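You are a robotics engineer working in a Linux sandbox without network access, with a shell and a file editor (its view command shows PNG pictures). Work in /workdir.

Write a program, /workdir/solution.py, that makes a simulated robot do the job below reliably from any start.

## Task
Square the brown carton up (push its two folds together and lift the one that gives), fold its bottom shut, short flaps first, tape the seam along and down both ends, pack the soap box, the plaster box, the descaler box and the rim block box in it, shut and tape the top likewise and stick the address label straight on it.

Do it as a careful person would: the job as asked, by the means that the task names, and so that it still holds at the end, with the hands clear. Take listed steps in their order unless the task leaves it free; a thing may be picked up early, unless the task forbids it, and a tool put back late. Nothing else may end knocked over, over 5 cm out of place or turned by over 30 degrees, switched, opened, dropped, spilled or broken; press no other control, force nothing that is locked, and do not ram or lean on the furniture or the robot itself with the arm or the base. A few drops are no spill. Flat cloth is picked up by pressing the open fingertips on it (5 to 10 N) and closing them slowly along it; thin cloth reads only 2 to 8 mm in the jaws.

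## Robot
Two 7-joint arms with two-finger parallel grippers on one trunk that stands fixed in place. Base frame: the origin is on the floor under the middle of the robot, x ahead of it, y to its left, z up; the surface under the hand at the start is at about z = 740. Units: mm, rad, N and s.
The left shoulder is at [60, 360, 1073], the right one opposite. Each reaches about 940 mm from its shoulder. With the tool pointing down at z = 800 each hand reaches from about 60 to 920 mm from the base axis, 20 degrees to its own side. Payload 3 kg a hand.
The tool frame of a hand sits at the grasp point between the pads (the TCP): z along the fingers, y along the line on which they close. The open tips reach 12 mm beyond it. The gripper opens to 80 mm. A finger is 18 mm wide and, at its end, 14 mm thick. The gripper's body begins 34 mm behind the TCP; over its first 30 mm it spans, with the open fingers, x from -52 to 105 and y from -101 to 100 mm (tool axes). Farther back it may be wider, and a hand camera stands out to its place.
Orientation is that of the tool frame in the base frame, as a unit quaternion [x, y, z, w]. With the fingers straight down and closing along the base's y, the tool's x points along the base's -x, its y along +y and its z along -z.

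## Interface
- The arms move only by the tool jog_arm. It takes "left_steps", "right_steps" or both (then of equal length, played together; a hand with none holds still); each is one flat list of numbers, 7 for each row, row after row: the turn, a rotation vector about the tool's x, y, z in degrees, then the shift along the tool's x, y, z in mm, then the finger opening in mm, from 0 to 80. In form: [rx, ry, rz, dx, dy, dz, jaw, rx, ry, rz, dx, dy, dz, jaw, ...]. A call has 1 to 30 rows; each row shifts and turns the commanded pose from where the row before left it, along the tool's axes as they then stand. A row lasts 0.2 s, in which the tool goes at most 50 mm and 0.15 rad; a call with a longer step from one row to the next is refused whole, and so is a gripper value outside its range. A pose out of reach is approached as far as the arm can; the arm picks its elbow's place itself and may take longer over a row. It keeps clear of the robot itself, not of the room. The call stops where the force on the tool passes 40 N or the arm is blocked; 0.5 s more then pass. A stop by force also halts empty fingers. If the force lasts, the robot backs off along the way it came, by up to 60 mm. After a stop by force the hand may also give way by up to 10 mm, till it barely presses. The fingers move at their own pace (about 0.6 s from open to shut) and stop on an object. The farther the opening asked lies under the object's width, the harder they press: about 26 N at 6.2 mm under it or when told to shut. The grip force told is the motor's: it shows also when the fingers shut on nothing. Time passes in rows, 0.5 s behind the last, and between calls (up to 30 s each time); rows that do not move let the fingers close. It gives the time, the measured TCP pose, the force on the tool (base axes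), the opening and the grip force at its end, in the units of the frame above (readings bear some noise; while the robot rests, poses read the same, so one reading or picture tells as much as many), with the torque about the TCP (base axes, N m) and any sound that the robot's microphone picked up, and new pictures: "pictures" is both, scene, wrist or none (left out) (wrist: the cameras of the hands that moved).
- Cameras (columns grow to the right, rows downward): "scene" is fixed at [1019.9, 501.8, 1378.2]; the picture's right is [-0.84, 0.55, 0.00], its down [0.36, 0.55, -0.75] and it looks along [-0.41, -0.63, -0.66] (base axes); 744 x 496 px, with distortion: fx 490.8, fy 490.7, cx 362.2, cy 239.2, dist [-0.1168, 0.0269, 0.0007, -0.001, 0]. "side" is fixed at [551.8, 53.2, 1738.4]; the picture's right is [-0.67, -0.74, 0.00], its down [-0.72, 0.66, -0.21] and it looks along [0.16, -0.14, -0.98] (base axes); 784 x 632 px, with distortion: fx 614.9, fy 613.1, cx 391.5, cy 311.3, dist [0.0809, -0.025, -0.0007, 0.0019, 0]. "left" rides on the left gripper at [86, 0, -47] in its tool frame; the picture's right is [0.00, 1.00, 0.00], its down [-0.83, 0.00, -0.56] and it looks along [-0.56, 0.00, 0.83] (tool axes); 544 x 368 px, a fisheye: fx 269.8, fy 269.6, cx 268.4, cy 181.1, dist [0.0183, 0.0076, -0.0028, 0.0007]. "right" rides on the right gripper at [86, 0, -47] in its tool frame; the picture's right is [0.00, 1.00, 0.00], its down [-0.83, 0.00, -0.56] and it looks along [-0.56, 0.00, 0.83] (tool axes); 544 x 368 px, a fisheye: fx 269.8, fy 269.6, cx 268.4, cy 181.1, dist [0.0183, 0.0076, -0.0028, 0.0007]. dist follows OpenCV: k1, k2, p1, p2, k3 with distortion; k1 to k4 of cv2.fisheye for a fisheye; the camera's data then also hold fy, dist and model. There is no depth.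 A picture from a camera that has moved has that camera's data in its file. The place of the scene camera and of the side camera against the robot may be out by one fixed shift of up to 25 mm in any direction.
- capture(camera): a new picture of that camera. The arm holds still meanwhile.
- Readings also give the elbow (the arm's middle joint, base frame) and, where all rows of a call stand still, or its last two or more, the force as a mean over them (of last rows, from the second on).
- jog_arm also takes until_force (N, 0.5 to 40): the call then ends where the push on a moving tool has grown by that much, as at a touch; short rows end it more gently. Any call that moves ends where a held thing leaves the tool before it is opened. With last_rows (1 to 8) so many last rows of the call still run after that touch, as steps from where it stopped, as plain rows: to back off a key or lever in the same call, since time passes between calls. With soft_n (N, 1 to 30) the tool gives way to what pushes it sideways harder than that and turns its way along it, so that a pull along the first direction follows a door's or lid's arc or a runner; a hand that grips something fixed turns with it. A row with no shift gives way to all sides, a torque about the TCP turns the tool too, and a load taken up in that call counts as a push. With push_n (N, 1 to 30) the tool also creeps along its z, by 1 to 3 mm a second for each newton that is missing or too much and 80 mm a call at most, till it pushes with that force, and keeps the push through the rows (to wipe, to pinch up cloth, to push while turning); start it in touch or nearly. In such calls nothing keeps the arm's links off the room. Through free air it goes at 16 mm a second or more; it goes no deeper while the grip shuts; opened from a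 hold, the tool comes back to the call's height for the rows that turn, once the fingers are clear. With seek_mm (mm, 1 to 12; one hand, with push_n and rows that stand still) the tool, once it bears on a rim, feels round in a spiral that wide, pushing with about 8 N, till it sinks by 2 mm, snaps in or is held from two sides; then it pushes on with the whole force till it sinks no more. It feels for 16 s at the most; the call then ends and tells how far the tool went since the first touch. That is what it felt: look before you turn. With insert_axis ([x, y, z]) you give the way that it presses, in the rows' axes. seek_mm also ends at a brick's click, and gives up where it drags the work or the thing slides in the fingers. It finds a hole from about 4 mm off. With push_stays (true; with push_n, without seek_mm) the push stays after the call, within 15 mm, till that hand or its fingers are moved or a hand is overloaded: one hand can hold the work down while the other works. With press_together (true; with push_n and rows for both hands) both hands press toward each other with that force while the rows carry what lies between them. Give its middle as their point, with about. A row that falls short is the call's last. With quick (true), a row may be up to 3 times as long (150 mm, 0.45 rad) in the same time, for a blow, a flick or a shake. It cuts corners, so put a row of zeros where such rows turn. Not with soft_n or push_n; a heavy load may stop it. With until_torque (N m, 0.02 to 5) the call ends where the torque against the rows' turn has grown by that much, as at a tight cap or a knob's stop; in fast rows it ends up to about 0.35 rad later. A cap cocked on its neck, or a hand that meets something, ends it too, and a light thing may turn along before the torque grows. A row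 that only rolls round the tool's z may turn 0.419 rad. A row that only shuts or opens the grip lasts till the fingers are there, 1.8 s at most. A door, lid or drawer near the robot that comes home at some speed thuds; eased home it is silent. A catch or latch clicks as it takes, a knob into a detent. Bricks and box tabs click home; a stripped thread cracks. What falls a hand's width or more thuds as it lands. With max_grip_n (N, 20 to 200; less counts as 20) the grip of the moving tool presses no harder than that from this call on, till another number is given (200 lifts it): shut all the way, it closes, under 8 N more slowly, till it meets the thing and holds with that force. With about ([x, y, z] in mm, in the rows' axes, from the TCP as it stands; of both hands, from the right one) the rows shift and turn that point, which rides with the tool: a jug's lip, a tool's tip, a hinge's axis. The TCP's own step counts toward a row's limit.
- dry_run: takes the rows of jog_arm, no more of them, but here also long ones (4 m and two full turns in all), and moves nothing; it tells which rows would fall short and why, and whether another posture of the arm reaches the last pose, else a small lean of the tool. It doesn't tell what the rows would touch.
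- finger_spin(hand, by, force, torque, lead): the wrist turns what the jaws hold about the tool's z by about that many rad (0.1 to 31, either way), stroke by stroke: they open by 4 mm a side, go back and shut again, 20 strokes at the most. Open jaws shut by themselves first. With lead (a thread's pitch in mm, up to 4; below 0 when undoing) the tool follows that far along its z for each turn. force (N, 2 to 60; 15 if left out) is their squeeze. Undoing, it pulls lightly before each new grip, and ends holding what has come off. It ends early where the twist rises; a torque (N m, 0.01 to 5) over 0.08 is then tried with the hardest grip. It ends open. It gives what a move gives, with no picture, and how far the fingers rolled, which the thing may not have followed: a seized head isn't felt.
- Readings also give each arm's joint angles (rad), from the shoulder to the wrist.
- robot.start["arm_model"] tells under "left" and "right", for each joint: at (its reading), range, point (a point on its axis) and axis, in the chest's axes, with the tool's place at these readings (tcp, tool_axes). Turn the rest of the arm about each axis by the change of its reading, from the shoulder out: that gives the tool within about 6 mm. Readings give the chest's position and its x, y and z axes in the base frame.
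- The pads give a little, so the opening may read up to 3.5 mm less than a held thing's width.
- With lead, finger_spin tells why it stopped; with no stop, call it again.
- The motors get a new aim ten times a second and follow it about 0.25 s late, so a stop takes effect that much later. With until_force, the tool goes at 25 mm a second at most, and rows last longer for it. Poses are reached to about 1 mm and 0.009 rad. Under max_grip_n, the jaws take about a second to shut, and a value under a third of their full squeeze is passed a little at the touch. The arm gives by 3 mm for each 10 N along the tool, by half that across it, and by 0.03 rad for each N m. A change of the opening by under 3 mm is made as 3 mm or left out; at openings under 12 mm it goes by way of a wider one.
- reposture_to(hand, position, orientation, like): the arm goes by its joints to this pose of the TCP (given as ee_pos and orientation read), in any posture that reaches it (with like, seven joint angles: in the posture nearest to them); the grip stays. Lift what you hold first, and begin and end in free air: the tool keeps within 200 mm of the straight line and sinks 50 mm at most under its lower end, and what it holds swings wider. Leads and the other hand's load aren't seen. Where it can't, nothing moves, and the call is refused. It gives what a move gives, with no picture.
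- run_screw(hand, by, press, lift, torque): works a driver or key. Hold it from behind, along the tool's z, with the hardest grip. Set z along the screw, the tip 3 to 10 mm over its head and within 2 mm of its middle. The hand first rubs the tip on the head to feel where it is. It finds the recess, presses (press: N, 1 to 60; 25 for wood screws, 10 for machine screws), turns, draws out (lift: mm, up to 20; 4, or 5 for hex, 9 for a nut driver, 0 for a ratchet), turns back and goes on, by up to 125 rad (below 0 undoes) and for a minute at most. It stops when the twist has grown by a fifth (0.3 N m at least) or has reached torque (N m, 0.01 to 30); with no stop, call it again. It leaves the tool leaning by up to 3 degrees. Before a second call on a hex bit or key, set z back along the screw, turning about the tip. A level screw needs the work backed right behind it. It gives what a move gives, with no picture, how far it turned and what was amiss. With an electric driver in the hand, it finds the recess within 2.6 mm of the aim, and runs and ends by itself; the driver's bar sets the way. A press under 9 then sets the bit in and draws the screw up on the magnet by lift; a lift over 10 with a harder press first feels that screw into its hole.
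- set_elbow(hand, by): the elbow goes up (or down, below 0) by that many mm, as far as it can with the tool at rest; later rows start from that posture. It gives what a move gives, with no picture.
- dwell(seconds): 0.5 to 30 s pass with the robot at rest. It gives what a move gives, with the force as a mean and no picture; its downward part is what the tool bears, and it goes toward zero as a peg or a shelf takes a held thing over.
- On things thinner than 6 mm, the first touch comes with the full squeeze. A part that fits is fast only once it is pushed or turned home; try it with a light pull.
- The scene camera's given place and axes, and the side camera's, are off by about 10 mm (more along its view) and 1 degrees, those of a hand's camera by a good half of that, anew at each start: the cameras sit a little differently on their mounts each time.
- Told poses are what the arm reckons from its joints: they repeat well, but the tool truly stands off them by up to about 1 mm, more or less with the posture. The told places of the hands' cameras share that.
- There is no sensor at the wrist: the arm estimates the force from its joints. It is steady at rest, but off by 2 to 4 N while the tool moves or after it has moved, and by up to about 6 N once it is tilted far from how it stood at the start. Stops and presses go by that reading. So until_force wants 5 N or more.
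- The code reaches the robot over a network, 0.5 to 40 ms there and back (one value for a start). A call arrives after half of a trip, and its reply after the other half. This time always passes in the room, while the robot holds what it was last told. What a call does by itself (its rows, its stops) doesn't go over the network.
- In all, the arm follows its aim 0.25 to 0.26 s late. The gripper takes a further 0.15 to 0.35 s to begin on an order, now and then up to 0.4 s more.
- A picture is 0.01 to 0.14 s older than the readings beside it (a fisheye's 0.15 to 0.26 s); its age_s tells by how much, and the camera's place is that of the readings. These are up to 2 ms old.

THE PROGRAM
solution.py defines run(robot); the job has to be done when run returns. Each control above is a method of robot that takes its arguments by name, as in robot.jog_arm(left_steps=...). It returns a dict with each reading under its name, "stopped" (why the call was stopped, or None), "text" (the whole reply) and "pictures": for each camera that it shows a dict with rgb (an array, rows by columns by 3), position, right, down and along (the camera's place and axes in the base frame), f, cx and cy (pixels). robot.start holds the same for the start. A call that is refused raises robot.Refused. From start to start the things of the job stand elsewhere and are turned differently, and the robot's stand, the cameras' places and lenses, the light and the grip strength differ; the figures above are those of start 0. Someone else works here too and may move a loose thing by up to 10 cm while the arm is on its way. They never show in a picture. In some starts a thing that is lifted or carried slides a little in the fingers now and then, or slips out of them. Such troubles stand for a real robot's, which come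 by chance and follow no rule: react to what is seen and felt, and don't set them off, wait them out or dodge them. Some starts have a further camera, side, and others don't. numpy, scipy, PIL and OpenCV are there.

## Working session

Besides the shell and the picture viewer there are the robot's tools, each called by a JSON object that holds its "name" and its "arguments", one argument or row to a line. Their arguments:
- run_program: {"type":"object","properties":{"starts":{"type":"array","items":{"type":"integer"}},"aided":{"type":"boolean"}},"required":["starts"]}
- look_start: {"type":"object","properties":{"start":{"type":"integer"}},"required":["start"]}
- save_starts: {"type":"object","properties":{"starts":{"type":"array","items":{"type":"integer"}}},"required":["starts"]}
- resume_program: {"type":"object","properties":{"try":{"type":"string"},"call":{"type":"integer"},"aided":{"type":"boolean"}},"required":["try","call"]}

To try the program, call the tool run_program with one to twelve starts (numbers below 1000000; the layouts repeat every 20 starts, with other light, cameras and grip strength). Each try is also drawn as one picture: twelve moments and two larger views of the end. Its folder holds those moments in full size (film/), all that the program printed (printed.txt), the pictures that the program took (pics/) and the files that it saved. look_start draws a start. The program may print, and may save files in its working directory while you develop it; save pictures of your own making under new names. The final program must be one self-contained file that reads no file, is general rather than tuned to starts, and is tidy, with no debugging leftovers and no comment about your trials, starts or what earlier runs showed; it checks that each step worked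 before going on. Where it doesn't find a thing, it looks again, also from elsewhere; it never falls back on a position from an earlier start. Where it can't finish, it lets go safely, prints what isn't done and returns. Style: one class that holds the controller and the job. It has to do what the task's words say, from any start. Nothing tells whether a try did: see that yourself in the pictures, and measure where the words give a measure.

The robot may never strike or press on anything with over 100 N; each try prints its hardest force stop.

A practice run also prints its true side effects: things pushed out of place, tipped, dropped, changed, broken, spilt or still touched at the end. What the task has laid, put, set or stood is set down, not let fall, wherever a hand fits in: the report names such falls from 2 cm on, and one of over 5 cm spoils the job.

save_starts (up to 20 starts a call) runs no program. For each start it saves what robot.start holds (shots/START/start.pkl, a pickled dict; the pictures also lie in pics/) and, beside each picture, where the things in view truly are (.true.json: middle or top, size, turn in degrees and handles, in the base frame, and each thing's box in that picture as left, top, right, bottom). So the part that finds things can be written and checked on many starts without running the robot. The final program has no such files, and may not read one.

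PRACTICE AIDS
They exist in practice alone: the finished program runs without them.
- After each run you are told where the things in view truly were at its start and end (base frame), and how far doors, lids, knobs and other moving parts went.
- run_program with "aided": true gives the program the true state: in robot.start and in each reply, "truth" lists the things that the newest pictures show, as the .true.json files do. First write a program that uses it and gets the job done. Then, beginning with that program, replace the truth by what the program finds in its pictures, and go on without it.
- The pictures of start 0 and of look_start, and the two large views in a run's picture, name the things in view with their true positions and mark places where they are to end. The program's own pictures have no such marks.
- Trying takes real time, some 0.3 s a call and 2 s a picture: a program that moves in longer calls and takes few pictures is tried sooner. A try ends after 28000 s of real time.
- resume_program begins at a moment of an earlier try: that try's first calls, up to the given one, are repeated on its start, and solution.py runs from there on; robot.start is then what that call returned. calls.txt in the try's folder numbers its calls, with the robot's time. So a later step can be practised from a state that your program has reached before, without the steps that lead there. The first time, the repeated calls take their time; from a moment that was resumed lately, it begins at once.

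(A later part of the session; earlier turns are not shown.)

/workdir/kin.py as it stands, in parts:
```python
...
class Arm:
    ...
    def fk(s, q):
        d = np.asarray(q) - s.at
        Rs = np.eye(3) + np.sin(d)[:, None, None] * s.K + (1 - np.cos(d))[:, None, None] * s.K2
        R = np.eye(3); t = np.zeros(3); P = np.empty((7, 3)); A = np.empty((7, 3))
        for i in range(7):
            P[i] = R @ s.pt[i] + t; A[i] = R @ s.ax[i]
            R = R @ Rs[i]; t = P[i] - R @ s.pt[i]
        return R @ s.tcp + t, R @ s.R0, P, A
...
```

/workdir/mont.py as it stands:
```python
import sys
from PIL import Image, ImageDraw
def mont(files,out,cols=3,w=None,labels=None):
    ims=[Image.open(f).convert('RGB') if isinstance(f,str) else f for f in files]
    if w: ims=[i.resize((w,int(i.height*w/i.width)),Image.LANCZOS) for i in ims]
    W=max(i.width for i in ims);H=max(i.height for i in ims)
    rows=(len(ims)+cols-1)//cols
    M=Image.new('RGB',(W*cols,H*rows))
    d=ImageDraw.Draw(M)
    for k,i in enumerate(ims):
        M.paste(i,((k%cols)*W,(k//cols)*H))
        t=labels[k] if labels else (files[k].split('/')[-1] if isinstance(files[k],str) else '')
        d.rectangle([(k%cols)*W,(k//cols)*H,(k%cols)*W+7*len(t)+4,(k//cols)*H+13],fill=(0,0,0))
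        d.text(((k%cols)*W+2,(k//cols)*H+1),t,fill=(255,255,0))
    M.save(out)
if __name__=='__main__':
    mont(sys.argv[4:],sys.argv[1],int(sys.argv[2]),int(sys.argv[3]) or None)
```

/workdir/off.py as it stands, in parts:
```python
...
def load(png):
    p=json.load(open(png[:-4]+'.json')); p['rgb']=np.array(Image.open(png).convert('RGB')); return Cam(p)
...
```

```bash
cd /workdir && ls runs/095_start203/film runs/096_start201/film; head -5 runs/095_start203/calls.txt; grep -n "blocked\|leant" runs/095_start203/calls.txt | head; python3 - <<'E'
from k1 import *
A=ARM['left']
print(A.pt, A.ax, A.tcp, A.lo, A.hi)
for q in ([0.5,1.1,-0.0,1.0,-0.3,0.6,-0.9],[0.4,1.2,0,1.0,-0.2,0.8,-1.0]):
    c,S,P,Ax=A.fk(q); print(c); print(P); print(S)
E
grep -n "def hand_parts" -A22 src/*.py; grep -n "def gap" -A22 src/*.py; grep -n "def standing_model" -A30 src/*.py
```

```text
runs/095_start203/film:
00_0s.png
01_27s.png
02_63s.png
03_90s.png
04_119s.png
05_174s.png
06_218s.png
07_301s.png
08_376s.png
09_466s.png
10_645s.png
11_715s.png

runs/096_start201/film:
00_0s.png
01_34s.png
02_87s.png
03_132s.png
04_192s.png
05_269s.png
06_415s.png
07_570s.png
08_707s.png
09_835s.png
10_1036s.png
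11_1107s.png
1 2.5 s jog_arm
2 4.2 s jog_arm
3 4.9 s jog_arm
4 8.0 s jog_arm
5 9.4 s jog_arm
[[  60.   360.  1073. ]
 [  60.   360.  1073. ]
 [  71.8  356.8 1388.8]
 [ 148.9  327.6 1385.6]
 [ 486.8  199.  1232.2]
 [ 486.8  199.  1232.2]
 [ 569.1  167.6 1125.2]] [[ 0.    0.   -1.  ]
 [ 0.26  0.96  0.  ]
 [-0.04  0.01 -1.  ]
 [ 0.35  0.94 -0.  ]
 [-0.76  0.29  0.58]
 [ 0.36  0.93  0.  ]
 [-0.    0.    1.  ]] [ 569.2  167.6 1025.2] [-2.86 -1.73 -2.86  0.1  -2.86 -0.58 -3.65] [2.86 1.73 2.86 3.04 2.86 3.12 2.08]
[822.03 -41.5  872.28]
[[  60.    360.   1073.  ]
 [  60.    360.   1073.  ]
 [ 307.19  225.01 1216.37]
 [ 340.02  207.07 1142.83]
 [ 667.39   28.13 1020.15]
 [ 667.39   28.13 1020.15]
 [ 775.4   -34.99  960.5 ]]
[[ 0.05  0.88  0.47]
 [ 1.   -0.02 -0.06]
 [-0.05  0.47 -0.88]]
[804.31  64.02 760.15]
[[  60.    360.   1073.  ]
 [  60.    360.   1073.  ]
 [ 331.32  245.33 1187.53]
 [ 358.84  233.7  1110.63]
 [ 689.44   93.82  951.32]
 [ 689.44   93.82  951.32]
 [ 784.97   56.76  858.  ]]
[[-0.05  0.98  0.19]
 [ 1.    0.03  0.07]
 [ 0.06  0.2  -0.98]]
src/b_vision.py:333:def hand_parts(position, axes, jaw):
src/b_vision.py-334-    places = ((PALM, (0, 0, -69)), (CAMERA, (28, 0, -74)), (WRIST, (0, 0, -170)),
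src/b_vision.py-335-              (FINGER, (0, jaw / 2 + 8, -11)), (FINGER, (0, -jaw / 2 - 8, -11)))
src/b_vision.py-336-    return [(shape, position + axes @ offset, axes) for shape, offset in places]
src/b_vision.py-337-
src/b_vision.py-338-
src/b_vision.py-339-def gap(first, second):
src/b_vision.py-340-    """About how far two lists of parts are apart; below zero where they overlap."""
src/b_vision.py-341-    return min((((points - position) @ axes) @ shape.normals.T - shape.offsets).max(axis=1).min()
src/b_vision.py-342-               for points, parts in ((edge_points(first), second), (edge_points(second), first))
src/b_vision.py-343-               for shape, position, axes in parts)
src/b_vision.py:339:def gap(first, second):
src/b_vision.py-340-    """About how far two lists of parts are apart; below zero where they overlap."""
src/b_vision.py-341-    return min((((points - position) @ axes) @ shape.normals.T - shape.offsets).max(axis=1).min()
src/b_vision.py-342-               for points, parts in ((edge_points(first), second), (edge_points(second), first))
src/b_vision.py-343-               for shape, position, axes in parts)
src/b_vision.py:308:def standing_model(rim, lower):
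src/b_vision.py-309-    """The carton standing on end: x, y, heading, the angle of its corner and its upper flaps' angles."""
src/b_vision.py-310-    def model(p):
src/b_vision.py-311-        return carton_parts(vec(p[0], p[1], rim - HEIGHT / 2), rot(Z, p[2]), p[3], p[4:8], [lower] * 4)
src/b_vision.py-312-    return model
src/b_vision.py-313-
src/b_vision.py-314-
src/b_vision.py-315-def level_model(size, z):
src/b_vision.py-316-    """A block that lies level with its middle at this height: x, y and heading."""
src/b_vision.py-317-    shape = block(size, spacing=5)
src/b_vision.py-318-    return lambda p: [(shape, vec(p[0], p[1], z), rot(Z, p[2]))]
src/b_vision.py-319-
src/b_vision.py-320-
src/b_vision.py-321-def gun_parts(position, axes):
src/b_vision.py-322-    """The tape gun, from the middle of its handle: x to the nose, y to the roll, z along the roll's axis."""
src/b_vision.py-323-    roll = position + axes @ vec(124, 25.6, 0)
src/b_vision.py-324-    return [(HANDLE, position, axes), (ROLL, roll, axes), (HUB, roll, axes), (WHEEL, position + axes @ ROLLER, axes),
src/b_vision.py-325-            (STRIP, position + axes @ vec(195, 5, 0), axes @ rot(Z, -62))]
src/b_vision.py-326-
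src/b_vision.py-327-
src/b_vision.py-328-def resting_gun(table, height, turn):
src/b_vision.py-329-    """The tape gun on the table, flat or on an edge: its handle's x, y and heading."""
src/b_vision.py-330-    return lambda p: gun_parts(vec(p[0], p[1], table + height), rot(Z, p[2]) @ turn)
src/b_vision.py-331-
src/b_vision.py-332-
src/b_vision.py-333-def hand_parts(position, axes, jaw):
src/b_vision.py-334-    places = ((PALM, (0, 0, -69)), (CAMERA, (28, 0, -74)), (WRIST, (0, 0, -170)),
src/b_vision.py-335-              (FINGER, (0, jaw / 2 + 8, -11)), (FINGER, (0, -jaw / 2 - 8, -11)))
src/b_vision.py-336-    return [(shape, position + axes @ offset, axes) for shape, offset in places]
src/b_vision.py-337-
src/b_vision.py-338-
```

```bash
cd /workdir && python3 mont.py v/m.png 2 760 runs/096_start201/film/07_570s.png runs/095_start203/film/09_466s.png runs/095_start203/film/10_645s.png runs/095_start203/film/11_715s.png; sed -n 225,307p src/b_vision.py
```

```text
def fit(model, guess, span, views, colour, scan=()):
    """Fit a model to views from a guess; gives its parameters and the share of its outline found.

    The parameters named in scan move few edges, and are also tried one by one over their whole span.
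    """
    params, span = np.array(guess, float), np.array(span, float)
    for scale in (1, 0.4, 0.15, 0.08):
        params = refine(model, params, span * scale, views, colour)
        for i in scan if scale == 0.15 else ():
            values = np.r_[params[i], guess[i] + np.arange(-span[i], span[i] + 1, 2.5)]
            trials = np.where(np.arange(len(span)) == i, values[:, None], params)
            params = max(trials, key=lambda p: judge(model, p, views, colour)[0])
    return params, judge(model, params, views, colour)[1]


def spot(views, colour, size, height, area):
    """Where a level rectangle of this colour lies in an area (x, x, y, y): x, y and the long side's heading."""
    xs, ys = np.arange(area[0], area[1], 4.0), np.arange(area[2], area[3], 4.0)
    grid = np.stack(np.meshgrid(xs, ys, [height], indexing='ij'), axis=-1)[:, :, 0]
    share, _ = seen_share(views, [tint(view, colour) for view in views], grid)
    steps = 4.0 * np.arange(-int(math.hypot(*size) / 8 + 4), int(math.hypot(*size) / 8 + 4) + 1)
    best = (-1, None)
    for heading in range(0, 180, 6):
        long = np.abs(steps[:, None] * cos(heading) + steps * sin(heading)) - size[0] / 2
        short = np.abs(steps * cos(heading) - steps[:, None] * sin(heading)) - size[1] / 2
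        outside = np.maximum(long, short)
        inner, rim = outside <= 0, (outside > 0) & (outside < 14)
        score = cv2.filter2D(share.astype(np.float32), -1, inner / inner.sum() - 0.7 * rim / rim.sum(),
                             borderType=cv2.BORDER_CONSTANT)
        i, j = np.unravel_index(score.argmax(), score.shape)
        if score[i, j] > best[0]:
            best = (score[i, j], vec(xs[i], ys[j], heading))
    return best[1] if best[0] > 0.2 else None


# ---------------------------------------------------------------- the things of the job

LENGTH, WIDTH, HEIGHT, FLAP, BOARD = 240, 170, 101, 86, 3.5
BOXES = {'rim block box': ('yellow', (88, 50, 32)), 'descaler box': ('blue', (80, 48, 34)),
         'plaster box': ('green', (90, 52, 26)), 'soap box': ('purple', (85, 54, 30))}
FLAP_STAGES = (0, 0, 0, 0), (0, 65, 0, 65), (0, 88, 40, 88), (42, 88, 35, 88), (90, 90, 90, 90)
LABEL, FEEDER_HEIGHT = (114, 76, 1), 75
GUN_HEIGHT, GUN_GRASP, ROLLER = 29, vec(43, 0, -3), vec(230, -34.5, 0)
GUN_STANCES = (GUN_HEIGHT, np.eye(3)), (18, rot(Y, -7) @ rot(X, 90)), (32, rot(Y, -20) @ rot(X, -90))
GUN_COLOUR, GUN_HAND = 'red or orange', rot(Y, -15) @ DOWN

WALLS = [block((side, BOARD, HEIGHT)) for side in (LENGTH, WIDTH)]
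FLAPS = [block((side, BOARD, FLAP)) for side in (LENGTH - 6, WIDTH - 6)]
HANDLE, STRIP = block((127.5, 20.6, 30), spacing=6), block((103, 1, 48), spacing=3)
ROLL, HUB, WHEEL = cylinder(53.5, 48), cylinder(36.5, 49.5), cylinder(12, 48)
FEEDER = block((144, 120, FEEDER_HEIGHT + 2))
PALM, CAMERA, WRIST, FINGER = block((62, 202, 70)), block((160, 50, 80)), cylinder(52, 120), block((18, 16, 46))


def carton_parts(centre, axes, corner, upper, lower):
    """Walls and flaps round the third axis; corner is 90 when square.

    The flaps are folded in by the angles given, in the order right, far, left, near.
    """
    along, across, up = axes.T
    slant = cos(corner) * along + sin(corner) * across
    folds = [centre + s * LENGTH / 2 * along + t * WIDTH / 2 * slant for s, t in ((-1, -1), (1, -1), (1, 1), (-1, 1))]
    parts = []
    for i, run in enumerate((along, slant, -along, -slant)):
        inward = np.cross(up, run)
        middle = (folds[i] + folds[(i + 1) % 4]) / 2 - BOARD / 2 * inward
        parts.append((WALLS[i % 2], middle, np.column_stack([run, inward, up])))
        for end, angle in ((1, upper[i]), (-1, lower[i])):
            out = end * cos(angle) * up + sin(angle) * inward
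            hinge = middle + end * (HEIGHT / 2 - BOARD * (i % 2)) * up
            parts.append((FLAPS[i % 2], hinge + FLAP / 2 * out, np.column_stack([run, np.cross(out, run), out])))
    return parts


def lying_model(table):
    """The carton lying on a long wall: that wall's x, y and heading, and the angle of its corner."""
    def model(p):
        along = rot(Z, p[2]) @ X
        centre = vec(p[0], p[1], table + BOARD) + WIDTH / 2 * (cos(p[3]) * along + sin(p[3]) * Z)
        return carton_parts(centre, np.column_stack([along, Z, np.cross(along, Z)]), p[3], [0] * 4, [0] * 4)
    return model
```

View /workdir/v/m.png

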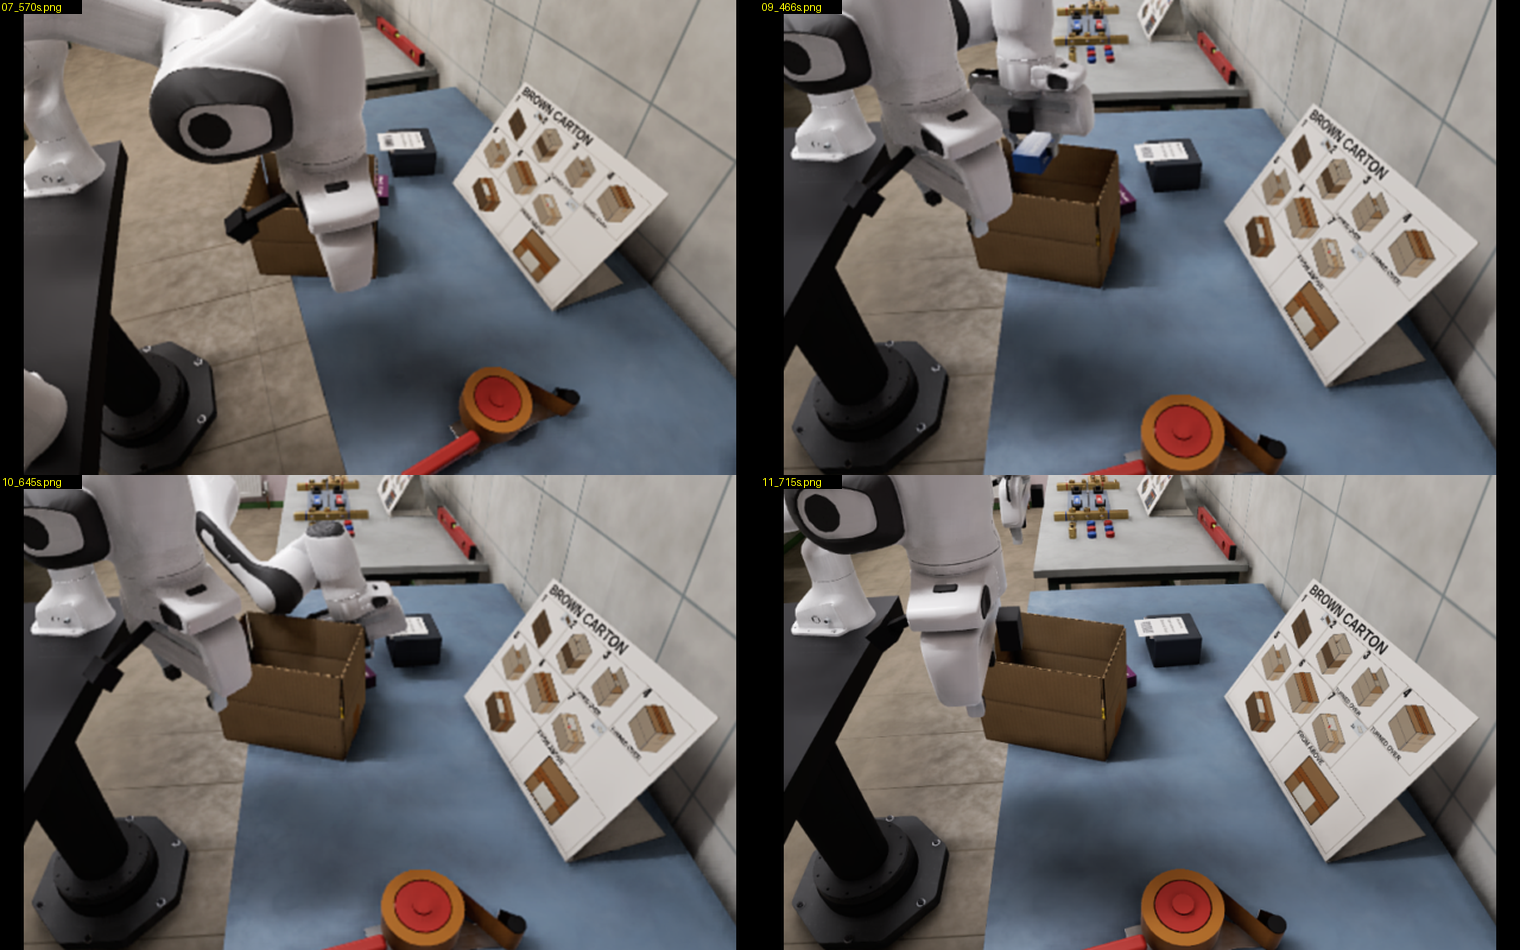

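```bash
cd /workdir && for d in runs/09[1-6]_* runs/08[2-9]*; do [ -f $d/log.txt ] && awk -v d=$(basename $d) '/^== [0-9]/{s=$2} /leant on/{print d, "s" s, $0}' $d/log.txt | sed -E 's/ TR .*//; s/STOP:[^|]*//; s/\| hardest.*//' | cut -c1-200; done; echo; grep -h "NOTE room" runs/091*/log.txt runs/096*/log.txt | sort | uniq | awk '{printf "%s ", $3 "=" $NF}'; echo; python3 - <<'E'
import json,glob
for s in range(9):
    f=glob.glob(f'/workdir/shots/{s}/pics/*.true.json')+glob.glob(f'/workdir/shots/{s}/*.true.json')
    T={}
    for x in f:
        d=json.load(open(x))
        d=d if isinstance(d,list) else d.get('things',d)
        for t in d: T[t['name']]=t
    print(s,[(n.split()[0],[round(v) for v in t['centre'][:2]],round(t['yaw'])) for n,t in T.items() if 'box' in n or 'label' in n])
E
```

```text
096_start201 s9 [265] 562s stroke:624 |l 834,-3,841 F-0,2,-0 w0 q0.5,1.1,-0.0,1.0,-0.3,0.6,-0.9 ! the left forearm leant on something, up to 46 N 
096_start201 s9 [266] 566s withdraw:1534 |l 824,-3,1040 F-1,1,-2 w0 q0.5,0.8,0.0,1.0,-0.3,0.9,-1.0 ! the left forearm leant on something, up to 5 N 
096_start201 s9 [284] 601s stroke:624 |l 834,-2,836 F-1,1,-1 w0 q0.5,1.2,-0.0,1.0,-0.3,0.6,-0.9 ! the left forearm leant on something, up to 39 N 
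096_start201 s9 [320] 670s stroke:624 |l 835,-2,835 F-1,1,-1 w0 q0.5,1.2,-0.0,1.0,-0.3,0.6,-0.9 ! the left forearm leant on something, up to 42 N 
096_start201 s9 [339] 710s stroke:624 |l 830,2,796 F-1,1,1 w0 q0.5,1.2,-0.1,0.9,-0.3,0.6,-0.9 ! the left forearm leant on something, up to 37 N 
096_start203 s9 [261] 563s stroke:624 |l 800,-2,797 F1,0,0 w0 q0.4,1.2,0.0,1.0,-0.2,0.8,-1.0 ! the left forearm leant on something, up to 13 N
096_start203 s9 [262] 565s stroke:626 |l 798,-1,785 F1,1,3 w0 q0.4,1.2,0.0,1.0,-0.2,0.8,-1.0 ! the left forearm leant on something, up to 13 N

descaler=-1.6 descaler=-12.7 descaler=10.3 descaler=12.4 descaler=13.0 descaler=15.5 descaler=16.0 descaler=25.7 descaler=25.9 descaler=7.4 descaler=8.3 descaler=9.7 plaster=-0.4 plaster=-1.2 plaster=-11.7 plaster=-16.5 plaster=-17.2 plaster=-22.3 plaster=-23.2 plaster=-24.7 plaster=10.4 plaster=10.7 plaster=11.8 plaster=12.0 plaster=15.7 plaster=15.8 plaster=15.9 plaster=16.0 plaster=17.4 plaster=9.5 rim=12.7 rim=14.1 rim=14.3 rim=20.8 rim=29.1 rim=31.6 rim=32.2 rim=32.8 rim=39.2 rim=4.3 soap=-19.2 soap=-22.9 soap=-51.5 soap=-51.7 soap=-51.8 soap=-51.9 soap=-52.0 soap=-6.8 soap=-8.2 soap=11.7 soap=14.9 soap=16.5 soap=18.6 soap=19.4 soap=2.4 soap=23.2 soap=24.9 soap=27.9 soap=39.7 soap=40.1 
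0 [('soap', [728, 57], -89), ('plaster', [777, 214], -114), ('descaler', [619, 26], -101), ('rim', [644, 204], -86), ('address', [892, 103], -102)]
1 [('soap', [816, 4], -110), ('plaster', [777, 166], -106), ('descaler', [682, 33], -87), ('rim', [655, 186], -81), ('address', [916, 106], -103), ('label', [942, 100], -103)]
2 [('soap', [763, 38], -92), ('plaster', [769, 169], -94), ('descaler', [665, 27], -92), ('rim', [687, 199], -78), ('address', [855, 139], -94)]
3 [('soap', [785, 3], -68), ('plaster', [767, 138], -103), ('descaler', [666, 27], -90), ('rim', [640, 200], -115), ('address', [895, 99], -88), ('label', [921, 100], -88)]
4 [('soap', [725, 38], -60), ('plaster', [792, 183], -109), ('descaler', [621, 26], -116), ('rim', [675, 163], -75), ('address', [895, 44], -108), ('label', [920, 36], -108)]
5 [('soap', [765, 46], -81), ('plaster', [757, 210], -95), ('descaler', [644, 52], -124), ('rim', [666, 182], -79), ('address', [883, 73], -61)]
6 [('soap', [704, 48], -94), ('plaster', [789, 116], -88), ('descaler', [613, 24], -91), ('rim', [670, 204], -65), ('address', [897, 140], -66), ('label', [921, 150], -66)]
7 [('soap', [791, 51], -98), ('plaster', [790, 188], -75), ('descaler', [669, 31], -85), ('rim', [675, 164], -102), ('address', [912, 109], -54)]
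8 [('soap', [770, 40], -87), ('plaster', [770, 165], -94), ('descaler', [675, 40], -92), ('rim', [675, 165], -85), ('address', [895, 70], -90), ('label', [921, 70], -90)]
```

```bash
cd /workdir && grep -n "REACH\|SHOULDER\|LEANING\|hand_parts\|self.stroke\|WRIST" src/*.py; sed -n 1,60p src/f_tape.py; grep -n "def block" -A34 src/b_vision.py; grep -n "def edge_points" -A8 src/b_vision.py
```

```text
src/b_vision.py:276:PALM, CAMERA, WRIST, FINGER = block((62, 202, 70)), block((160, 50, 80)), cylinder(52, 120), block((18, 16, 46))
src/b_vision.py:333:def hand_parts(position, axes, jaw):
src/b_vision.py:334:    places = ((PALM, (0, 0, -69)), (CAMERA, (28, 0, -74)), (WRIST, (0, 0, -170)),
src/c_motion.py:41:SHOULDER, REACH = {'left': vec(60, 360), 'right': vec(60, -360)}, 785
src/c_motion.py:43:LEANING = [rot(Z, yaw) @ rot(Y, -lean) @ turn
src/f_tape.py:21:            self.stroke('right', pressing(top + 17 * way, rot(Z, place[2]) @ rot(Y, -20) @ DOWN),
src/g_pack.py:50:        return min(REACH - norm(box[:2] - SHOULDER['left']), gap(hand_parts(*self.over_box(box, 0)), others))
src/g_pack.py:55:            return min(12, *(gap(hand_parts(*moved(pose, shift)), others) for shift in [0, *shifts]))
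src/g_pack.py:57:        self.stroke('left', max((pressing(point, axes) for axes in LEANING), key=room), shifts)
src/g_pack.py:72:        self.stroke_box(vec(*box[:2], self.table + box[5]) - 6 * unit(shift), [shift], others)
src/g_pack.py:81:        self.stroke_box(vec(*box[:2], self.table + box[5]) + (box[4] / 2 - 7) * way, tipping(way, box[5]), others)
src/z_run.py:12:                inward = 40 * stretched * unit(vec(*(SHOULDER[hand] - position[:2]), 0))

    # ------------------------------------------------------------ taping

    def find_gun(self):
        """Where the tape gun lies; if it has fallen on an edge, it is tipped flat again first."""
        views = []
        for place in ((600, -480, self.table + 270, -20, -10), (660, -560, self.table + 250, 20, -10)):
            self.move(right=looking(*place))
            views += self.look('right')
        found = []
        for (height, turn), back in product(GUN_STANCES, (0, 180)):
            model = resting_gun(self.table, height, turn)
            guess = spot(views, 'red', (128, 24), self.table + height + 11, (560, 1000, -800, -380))
            if guess is None:
                raise RuntimeError('the tape gun is not to be seen')
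            place, _ = fit(model, guess - (0, 0, back), (12, 12, 8), views, GUN_COLOUR)
            found.append((judge(model, place, views, GUN_COLOUR)[0], place, model(place)[1]))
        _, place, (_, roll, axes) = max(found, key=lambda entry: entry[0])
        if axes[2, 2] < 0.5:
            way, top = -axes[:, 2], roll + 53.5 * Z
            self.stroke('right', pressing(top + 17 * way, rot(Z, place[2]) @ rot(Y, -20) @ DOWN),
                        tipping(way, top[2] - self.table))
            raise RuntimeError('the tape gun did not lie flat')
        return place

    def holding_gun(self, position, axes, jaw=0):
        """The right hand's pose that has the tape gun here."""
        offset, turn = self.gun_hold
        return position - axes @ turn.T @ offset, axes @ turn.T, jaw

    def over_gun(self, place, up, jaw=0):
        return self.holding_gun(vec(*place[:2], self.table + GUN_HEIGHT + up), rot(Z, place[2]), jaw)

    def take_gun(self):
        """Take the tape gun by its handle, leaning so that its butt comes to rest under the camera."""
        self.gun_hold = GUN_HAND.T @ -GUN_GRASP, GUN_HAND.T
        place = self.find_gun()
        self.move(right=self.over_gun(place, 75, 60))
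        self.trim('right')
        close, share = fit(resting_gun(self.table, *GUN_STANCES[0]), place, (8, 8, 3), self.look('right'), GUN_COLOUR)
        if share < 0.5 or norm((close - place) * (0.5, 1, 1)) > 6:
            raise RuntimeError('the tape gun is no longer there')
        self.move(right=[self.over_gun(place, 45, 44), self.over_gun(place, 0, 44)], step=15, max_grip_n=200)
        if self.gun_place is None:
            self.gun_place = place
        if not self.shut('right', 23, 200):
            raise RuntimeError('the tape gun is not between the fingers')
        self.move(right=self.over_gun(place, 150), step=15)
        self.move(right=(vec(690, -520, self.table + 270),), step=15)
        gun_truth(self)

    def rolling(self, x, z, tilt, side=0):
        """The right hand's pose that has the gun's roller here on the carton, its handle raised by tilt."""
        centre, along, left = self.place()
        axes = frame(-left, cos(tilt) * along - sin(tilt) * Z)
        return self.holding_gun(centre + x * along + side * left + z * Z - axes @ ROLLER, axes)

    def roller(self):
        """Where the gun's roller is: along the carton, to its left and over its rim."""
        (position, axes, _), (offset, turn) = self.pose('right'), self.gun_hold
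120:def block(size, tinted=True, spacing=9):
121-    half = np.array(size, float) / 2
122-    points, tangents = [], []
123-    for axis in np.flatnonzero(half > 3):
124-        count = math.ceil(2 * half[axis] / spacing)
125-        for step, first, second in product((np.arange(count) + 0.5) / count * 2 - 1, (-1, 1), (-1, 1)):
126-            points.append(np.insert([float(first), second], axis, step) * half)
127-            tangents.append(np.eye(3)[axis])
128-    return SimpleNamespace(points=np.array(points), tangents=np.array(tangents), tinted=tinted,
129-                           normals=np.vstack([np.eye(3), -np.eye(3)]), offsets=np.r_[half, half])
130-
131-
132-def cylinder(radius, height, tinted=True):
133-    turn = np.linspace(0, 2 * np.pi, 40, endpoint=False)
134-    out = np.column_stack([np.cos(turn), np.sin(turn), 0 * turn])
135-    return SimpleNamespace(points=np.vstack([radius * out + side * height / 2 * Z for side in (1, -1)]),
136-                           tangents=np.tile(np.cross(Z, out), (2, 1)), tinted=tinted,
137-                           normals=np.vstack([out, Z, -Z]), offsets=np.r_[[radius] * 40, height / 2, height / 2])
138-
139-
140-def first_hit(parts, origin, rays):
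141-    """How far each ray goes before it meets a part, and whether that part has the model's colour."""
142-    distance, tinted = np.full(len(rays), np.inf), np.zeros(len(rays))
143-    for shape, position, axes in parts:
144-        normals = shape.normals @ axes.T
145-        speed = rays @ normals.T + 1e-12
146-        reach = (shape.offsets - normals @ (origin - position)) / speed
147-        enter = np.where(speed < 0, reach, -np.inf).max(axis=1)
148-        hit = (enter > 0) & (enter < np.where(speed > 0, reach, np.inf).min(axis=1)) & (enter < distance)
149-        distance[hit], tinted[hit] = enter[hit], shape.tinted
150-    return distance, tinted
151-
152-
153-def edge_points(parts):
154-    return np.vstack([position + shape.points @ axes.T for shape, position, axes in parts])
153:def edge_points(parts):
154-    return np.vstack([position + shape.points @ axes.T for shape, position, axes in parts])
155-
156-
157-def visible_edges(parts, view):
158-    """The edge points that a view shows: numbers, pixels, normals, and the side that the colour is on."""
159-    points = edge_points(parts)
160-    pixels = project(view, points)
161-    along = project(view, points + np.vstack([shape.tangents @ axes.T for shape, _, axes in parts])) - pixels
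```

```bash
cd /workdir && cat src/d_square.py src/e_flaps.py
```

```text
    # ------------------------------------------------------------ squaring the carton up

    def find_flat(self):
        views = []
        for place in ((650, -290, self.table + 290, 0, -22), (660, -170, self.table + 270, -40, -12)):
            self.move(right=looking(*place))
            views += self.look('right')
        self.rest('right')
        guess = spot(views, 'brown', (LENGTH + WIDTH, HEIGHT + 2 * FLAP), self.table + 8, (480, 1020, -620, 100))
        if guess is None:
            raise RuntimeError('the flat carton is not to be seen')
        heading = guess[2] - 180
        wall = guess[:2] - WIDTH / 2 * (rot(Z, heading) @ X)[:2]
        self.lying, share = fit(lying_model(self.table), (*wall, heading, 2), (14, 14, 5, 0), views, 'brown')
        if share < 0.6:
            raise RuntimeError('the carton does not lie flat')

    def confirm_flat(self):
        """From just above its folds: see that there is still card close inside all four of its edges."""
        views, axes = self.look(*HANDS), rot(Z, self.lying[2])
        run, side = np.tile(np.linspace(-1, 1, 21), (2, 1)), np.outer((-1, 1), np.ones(21))
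        ring = np.stack([np.vstack([side, run]) * ((LENGTH + WIDTH) / 2 - 9) + WIDTH / 2,
                         np.vstack([run, side]) * (HEIGHT / 2 + FLAP - 9), np.full((4, 21), 8)], axis=-1)
        share, count = seen_share(views, [tint(view, 'brown') for view in views],
                                  vec(*self.lying[:2], self.table) + ring @ axes.T)
        if (share.sum(axis=1) < 0.7 * (count > 0).sum(axis=1)).any():
            raise RuntimeError('the flat carton is no longer there')

    def bring_flat(self):
        """Slide the flat carton, by its side edges, to where both hands reach its folds."""
        goal = vec(660, -176, -90)

        def grip(place, squeeze, height):
            along = rot(Z, place[2]) @ X
            away = np.cross(Z, along)
            wall = vec(place[0], place[1], self.table + height) - 93 * away
            return (touching(wall - (117 - squeeze) * along, rot(away, 4) @ frame(-Z, -along), 50, -9),
                    touching(wall + (288 - squeeze) * along, rot(away, -14) @ frame(-Z, along), 50, -9))

        for _ in range(4):
            self.find_flat()
            if norm(self.lying[:2] - goal[:2]) < 7 and abs(self.lying[2] - goal[2]) < 2.5:
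                return
            self.move(*grip(self.lying, -8, 90))
            self.move(*grip(self.lying, -8, 55))
            self.trim(*HANDS)
            self.confirm_flat()
            self.move(*grip(self.lying, -8, 2), step=10)
            self.move(*grip(self.lying, 4, 2), step=4)
            self.move_both([grip(self.lying[:3] + part * (goal - self.lying[:3]), 4, 2)
                            for part in (0.25, 0.5, 0.75, 1)], step=10, turn=1.5)
            self.move_both([grip(goal, -6, 3), grip(goal, -6, 130)], step=20)
            self.rest(*HANDS)
        raise RuntimeError('the flat carton does not slide into place')

    def move_both(self, pairs, **options):
        return self.move([pair[0] for pair in pairs], [pair[1] for pair in pairs], **options)

    def square_up(self):
        """Open the carton until it is square, take it between the hands and stand it up, bottom on top."""
        self.bring_flat()
        along = rot(Z, self.lying[2]) @ X
        away = np.cross(Z, along)
        hinge = vec(*self.lying[:2], self.table + BOARD) + LENGTH / 2 * along

        def tips(side, point, lean, corner=-9):
            return touching(point, rot(away, side * lean) @ frame(-Z, side * along), 50, corner)

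        def left(rise, lean, squeeze):
            return tips(-1, hinge + (LENGTH - squeeze) * (sin(rise) * Z - cos(rise) * along), lean)

        def right(rise, lean, squeeze, overlap=6):
            outward, under = cos(rise) * along + sin(rise) * Z, sin(rise) * along - cos(rise) * Z
            point = hinge + (WIDTH - squeeze) * outward
            point = point + rot(away, lean) @ (min(3, rise / 8) * along - overlap * Z)
            if rise > 30:
                point = point + under * max(0, BOARD - (point - hinge) @ under)
            return tips(1, point, lean)

        # Feel the table beside the folds, push the folds together and lift the right one.
        beside = moved(left(0, 5, -9), -BOARD * Z), moved(right(1.9, -5, -9), -3.1 * Z)
        self.move_both([[moved(pose, height * Z) for pose in beside] for height in (90, 55)])
        self.trim(*HANDS)
        self.confirm_flat()
        self.move(*[moved(pose, 6 * Z) for pose in beside], step=8)
        for depth in (3, 5, 7):
            self.move(*[moved(pose, -depth * Z) for pose in beside], step=1)
            self.note('touch', [(self.pose(h)[0][2] - pose[0][2], self.force(h)[2]) for h, pose in zip(HANDS, beside)])
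            if min(self.force(hand)[2] for hand in HANDS) > 6:
                break
        self.move(moved(left(0, 5, -9), -Z), right(1.9, -5, -9), step=3)
        self.note('beside', [(self.pose(h)[0][2] - pose[0][2], self.force(h)[2]) for h, pose in zip(HANDS, beside)])
        self.move(moved(left(0, 5, 11), -Z), right(1.9, -5, 11), step=5)
        self.move([moved(left(0, 5, squeeze), -Z) for squeeze in (11, 11, 10, 3)],
                  [right(6, -4, 11), right(12, 2, 11), right(22, 10, 9), right(36, 15, 2)], step=8)
        views = self.look(*HANDS)
        shut, opened = (judge(lying_model(self.table), np.r_[self.lying[:3], corner], views, 'brown')[0]
                        for corner in (2, 35))
        self.note('pop', shut, opened)
        if opened < shut:
            self.move(moved(left(0, 5, -9), 100 * Z), right(40, 15, -30))
            raise RuntimeError('the folds did not give')

        # Raise the left fold until the carton stands on a short wall, then push it square.
        stages = (12, 42, 17), (25, 48, 19), (38, 54, 22), (52, 58, 28), (64, 62, 35)
        self.move_both([(left(rise, min(45, 7 + 0.8 * rise), 1), right(other, lean, 1, 8))
                        for rise, other, lean in stages], step=10)
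        self.move_both([(left(64, left_lean, 0), right(rise, lean, 1, 6 if rise > 5 else 4))
                        for left_lean, rise, lean in ((55, 45, 32), (68, 28, 27), (80, 12, 22), (90, 4, 20))], step=12)
        middle = hinge + WIDTH / 2 * along + 155 * Z

        def pusher(depth, up=0):
            return tips(-1, middle - (88.5 - depth) * along + up * Z, 90, 0)

        def plate(depth, up=0):
            return touching(middle + (88.5 - depth) * along + up * Z, frame(-along, -away), 80)

        def slant(corner):
            return cos(corner) / sin(corner)

        self.move([pusher(-103, 35), pusher(-164 * slant(63))], step=10)
        self.move(right=[tips(1, hinge + 188 * along + 25 * Z, 25), tips(1, hinge + 192 * along + 110 * Z, 50),
                         plate(-8, 35), plate(101 * slant(63) - 5)], step=15)
        self.move_both([(pusher(-164 * slant(corner)), plate(101 * slant(corner) - 3)) for corner in (70, 80, 90)],
                       step=10)
        self.move(pusher(5), plate(5), step=3)
        if (self.force('right') - self.force('left')) @ along < 8:
            raise RuntimeError('the carton is not between the hands')

        def carry(point, turned, roll=0):
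            tip = point - 83.5 * turned @ along - 9 * sin(roll) * turned @ along
            position, axes, jaw = plate(5)
            return (touching(tip, rot(Z, roll) @ turned @ pusher(5)[1], 50),
                    (point + turned @ (position - middle), turned @ axes, jaw))

        heading, roll = -20, 14
        swing = heading - 90 - self.lying[2]
        start = middle + 30 * Z
        goal = vec(686, -175, self.table + FLAP + HEIGHT / 2 - 1) + 35 * rot(Z, heading) @ X
        self.move_both([carry(start + part * (goal + 62 * Z - start),
                              rot(Z, part * (swing + roll)) @ rot(-along, 90 * part)) for part in np.linspace(0, 1, 7)],
                       step=15, turn=6)
        self.move_both([carry(goal + (62 - 52 * part) * Z, rot(Z, swing + roll * (1 - part)) @ rot(-along, 90),
                              roll * part) for part in (1 / 3, 2 / 3, 1)], step=10)
        holding = carry(goal, rot(Z, swing) @ rot(-along, 90), roll)
        self.move(*holding, step=4)
        out = rot(Z, heading) @ Y
        self.move(moved(holding[0], 15 * out), moved(holding[1], -15 * out), step=5)
        self.move(moved(holding[0], 30 * out + 150 * Z), moved(holding[1], -30 * out + 150 * Z))
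        self.rim, self.lower_flaps = self.table + FLAP + HEIGHT - 0.5, 0
        self.carton = vec(691, -177, heading, 90, 0, 0, 0, 0)

    # ------------------------------------------------------------ folding flaps

    def place(self):
        """The middle of the standing carton's rim, and its directions: to its far end and to its left."""
        along = rot(Z, self.carton[2]) @ X
        return vec(*self.carton[:2], self.rim), along, np.cross(Z, along)

    def locate(self, views, drift=20, flaps=(8, 8, 8, 8), least=0.4):
        """Follow the standing carton, which is known within this drift and its flaps within these angles."""
        model = standing_model(self.rim, self.lower_flaps)
        span = (drift, drift, drift / 3, 2 if self.lower_flaps else drift / 3, *flaps)
        found, share = fit(model, self.carton, span, views, 'brown', [i for i in range(4, 8) if span[i] > 8])
        if share < least:
            raise RuntimeError('the carton is not where it should be')
        self.carton = found

    def review(self):
        """Look at the standing carton afresh, however far its flaps are folded."""
        self.move(looking(560, 0, self.rim + 200, -45), looking(560, -330, self.rim + 200, 45))
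        views, model = self.look(*HANDS), standing_model(self.rim, self.lower_flaps)
        fits = [fit(model, (*self.carton[:4], *flaps), (35, 35, 12, 5, 12, 12, 12, 12), views, 'brown', range(4, 8))[0]
                for flaps in FLAP_STAGES]
        self.carton = max(fits, key=lambda p: judge(model, p, views, 'brown')[0])
        self.locate(views, 8, (10, 10, 10, 10))
        self.rest(*HANDS)

    def misplacement(self):
        """The way from the carton to where the tape gun reaches both of its ends: along it, across it and round."""
        return (WORK_PLACE - self.carton[:3]) @ rot(Z, self.carton[2])

    def straighten(self):
        """Slide the standing carton sideways and round, between both hands, into line with the work place."""
        def clamp(place, depth, up=0):
            along, left, _ = rot(Z, place[2]).T
            point = vec(*place[:2], self.rim - 28 + up) - 55 * along
            return [touching(point + side * (WIDTH / 2 + BOARD - depth) * left,
                             rot(along, -52 * side) @ frame(-Z, side * left), 80, -9) for side in (1, -1)]

        if norm(self.misplacement()[1:] / (13, 4)) < 1:
            return
        start, goal = self.carton[:3].copy(), WORK_PLACE - self.misplacement()[0] * rot(Z, WORK_PLACE[2]) @ X
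        self.rest(*HANDS)
        self.move_both([clamp(start, -50, 170), clamp(start, -35, 40)])
        self.trim(*HANDS)
        self.move(*clamp(start, -10), step=15)
        self.move(*clamp(start, 7), step=3)
        self.move_both([clamp(start + part * (goal - start), 7) for part in (0.5, 1)], step=6, turn=1.5)
        self.move(*clamp(goal, -10), step=5)
        self.move_both([clamp(goal, -35, 40), clamp(goal, -50, 170)], step=25)
        self.carton[:3] = goal
        self.rest(*HANDS)
        self.review()
        if norm(self.misplacement()[1:] / (13, 4)) > 1.4:
            raise RuntimeError('the carton does not slide into place')

    def fold_short_flaps(self):
        """Bend both short flaps far in, each with the inner finger of one hand, so that they stay down."""
        def pose(end, inward, up):
            centre, along, left = self.place()
            lean, jaw = rot(left, -12), 80 if end < 0 else 66
            point = centre + end * (LENGTH / 2 - inward) * along + (up - 4) * Z + end * (jaw / 2 + 14) * lean @ along
            return touching(point, lean @ frame(-Z, -end * left), jaw, 26)

        def bending(angle):
            if angle <= 90:
                return 46 * sin(angle) - BOARD * cos(angle), 50 * cos(angle) + BOARD * sin(angle)
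            lever = 32 - 0.16 * (angle - 90)
            return lever + 14, (lever * cos(angle) + BOARD) / sin(angle) - 0.15 * (angle - 90)

        centre, along, left = self.place()
        self.move((centre + 180 * left - 60 * along + 170 * Z, rot(along, -40) @ frame(-Z, left - along), 80),
                  (centre - 180 * left + 60 * along + 170 * Z, rot(along, 40) @ frame(-Z, -along), 80))
        self.locate(self.look(*HANDS), 30)
        self.taped = False
        self.move(pose(-1, -20, 125), pose(1, -14, 104))
        self.trim(*HANDS)
        self.locate(self.look(*HANDS), 6)
        self.move(pose(-1, -20, 55), pose(1, -14, 55), step=15)
        self.move_both([(pose(-1, *bending(angle)), pose(1, *bending(angle)))
                        for angle in (10, 30, 60, 90, 110, 120, 134)], step=8)
        self.move_both([(pose(-1, 39, 6), pose(1, 39, 6)), (pose(-1, 20, 45), pose(1, 20, 45)),
                        (pose(-1, -10, 125), pose(1, 0, 104))], step=12)
        self.carton[[5, 7]] = 62
        self.locate(self.look(*HANDS), 15, (8, 15, 8, 15))
        if self.carton[[5, 7]].min() < 55:
            raise RuntimeError('a short flap springs back too far')

    def fold_long_flaps(self):
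        """While the right hand keeps the short flaps down, fold the long ones over them by their edges."""
        def pose(side, inward, up, lean, offset, overlap=0):
            centre, along, left = self.place()
            axes = rot(along, -side * lean) @ frame(-Z, left)
            point = centre + offset * along + side * (WIDTH / 2 - inward) * left + up * Z + overlap * axes[:, 2]
            return touching(point, axes, 80, 9 * side)

        def on_edge(side, angle, press):
            return pose(side, 85 * sin(angle) - BOARD * cos(angle), 85 * cos(angle) + BOARD * sin(angle) - press,
                        np.interp(angle, (15, 80), (90, 58)), -145, 16)

        def keeper(shift, up, jaw=80, sideways=-4):
            centre, along, left = self.place()
            point = centre + shift * along + sideways * left + up * Z
            return touching(point, rot(along, 30) @ frame(-Z, left), jaw, -9)

        def bend(hand, side, first, last):
            self.move(**{hand: [on_edge(side, angle, 4) for angle in np.linspace(first, last, 6)]}, step=5)

        def land(hand, side):
            angle = self.carton[5 + side] if self.carton[5 + side] > 12 else 0
            self.move(**{hand: on_edge(side, angle, -18)}, step=20)
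            self.trim(hand)
            self.move(**{hand: on_edge(side, angle, -2)}, step=5)
            self.move(**{hand: on_edge(side, angle, 4)}, step=2)
            return angle

        centre, along, left = self.place()
        self.move([pose(1, -70, 170, 30, -125), pose(1, -110, 110, 60, -125)])
        if self.carton[6] < 30:
            self.move(right=[(centre - 40 * left + 190 * Z, rot(along, 15) @ frame(-Z, -along), 80),
                             keeper(0, 170, 80, 5)])
            self.locate(self.look(*HANDS), 6, (4, 10, 4, 10))
            self.move(right=[keeper(0, 130, 80, 5), keeper(0, 70)], step=25)
            self.trim('right')
            self.move(right=[keeper(*point) for point in riding_flaps(LENGTH / 2, self.carton[[7, 5]], -8)], step=8)
            self.carton[[5, 7]] = 91
            self.locate(self.look(*HANDS), 15, (6, 0, 6, 0))
            self.move(pose(1, -50, 125, 80, -135))
            bend('left', 1, land('left', 1), 45)
            out = self.aim['right'][1][:, 2]
            self.move(right=[moved(self.aim['right'], -30 * out), moved(self.aim['right'], -120 * out),
                             pose(-1, -30, 130, 70, -100), on_edge(-1, 0, -25)], step=15)
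            bend('left', 1, 52, 86)
            self.move([on_edge(1, angle, 0) for angle in (70, 55, 40)]
                      + [on_edge(1, 30, -50), pose(1, -80, 130, 50, -125)], step=12)
            self.carton[5:] = 88, 40, 88
        else:
            self.move(right=[pose(-1, -60, 170, 45, -100), on_edge(-1, 0, -25)], step=25)
        self.locate(self.look(*HANDS), 12, (6, 6, 12, 6))
        bend('right', -1, land('right', -1), 45)
        bend('right', -1, 52, 86)
        self.move(right=[on_edge(-1, angle, 0) for angle in (70, 55, 40)] + [on_edge(-1, 30, -60)], step=12)
        self.move(right=[pose(-1, -60, 170, 45, -100)])
        self.rest(*HANDS)
        self.review()
        if self.carton[[4, 6]].min() < 28:
            raise RuntimeError('a long flap springs back too far')
```

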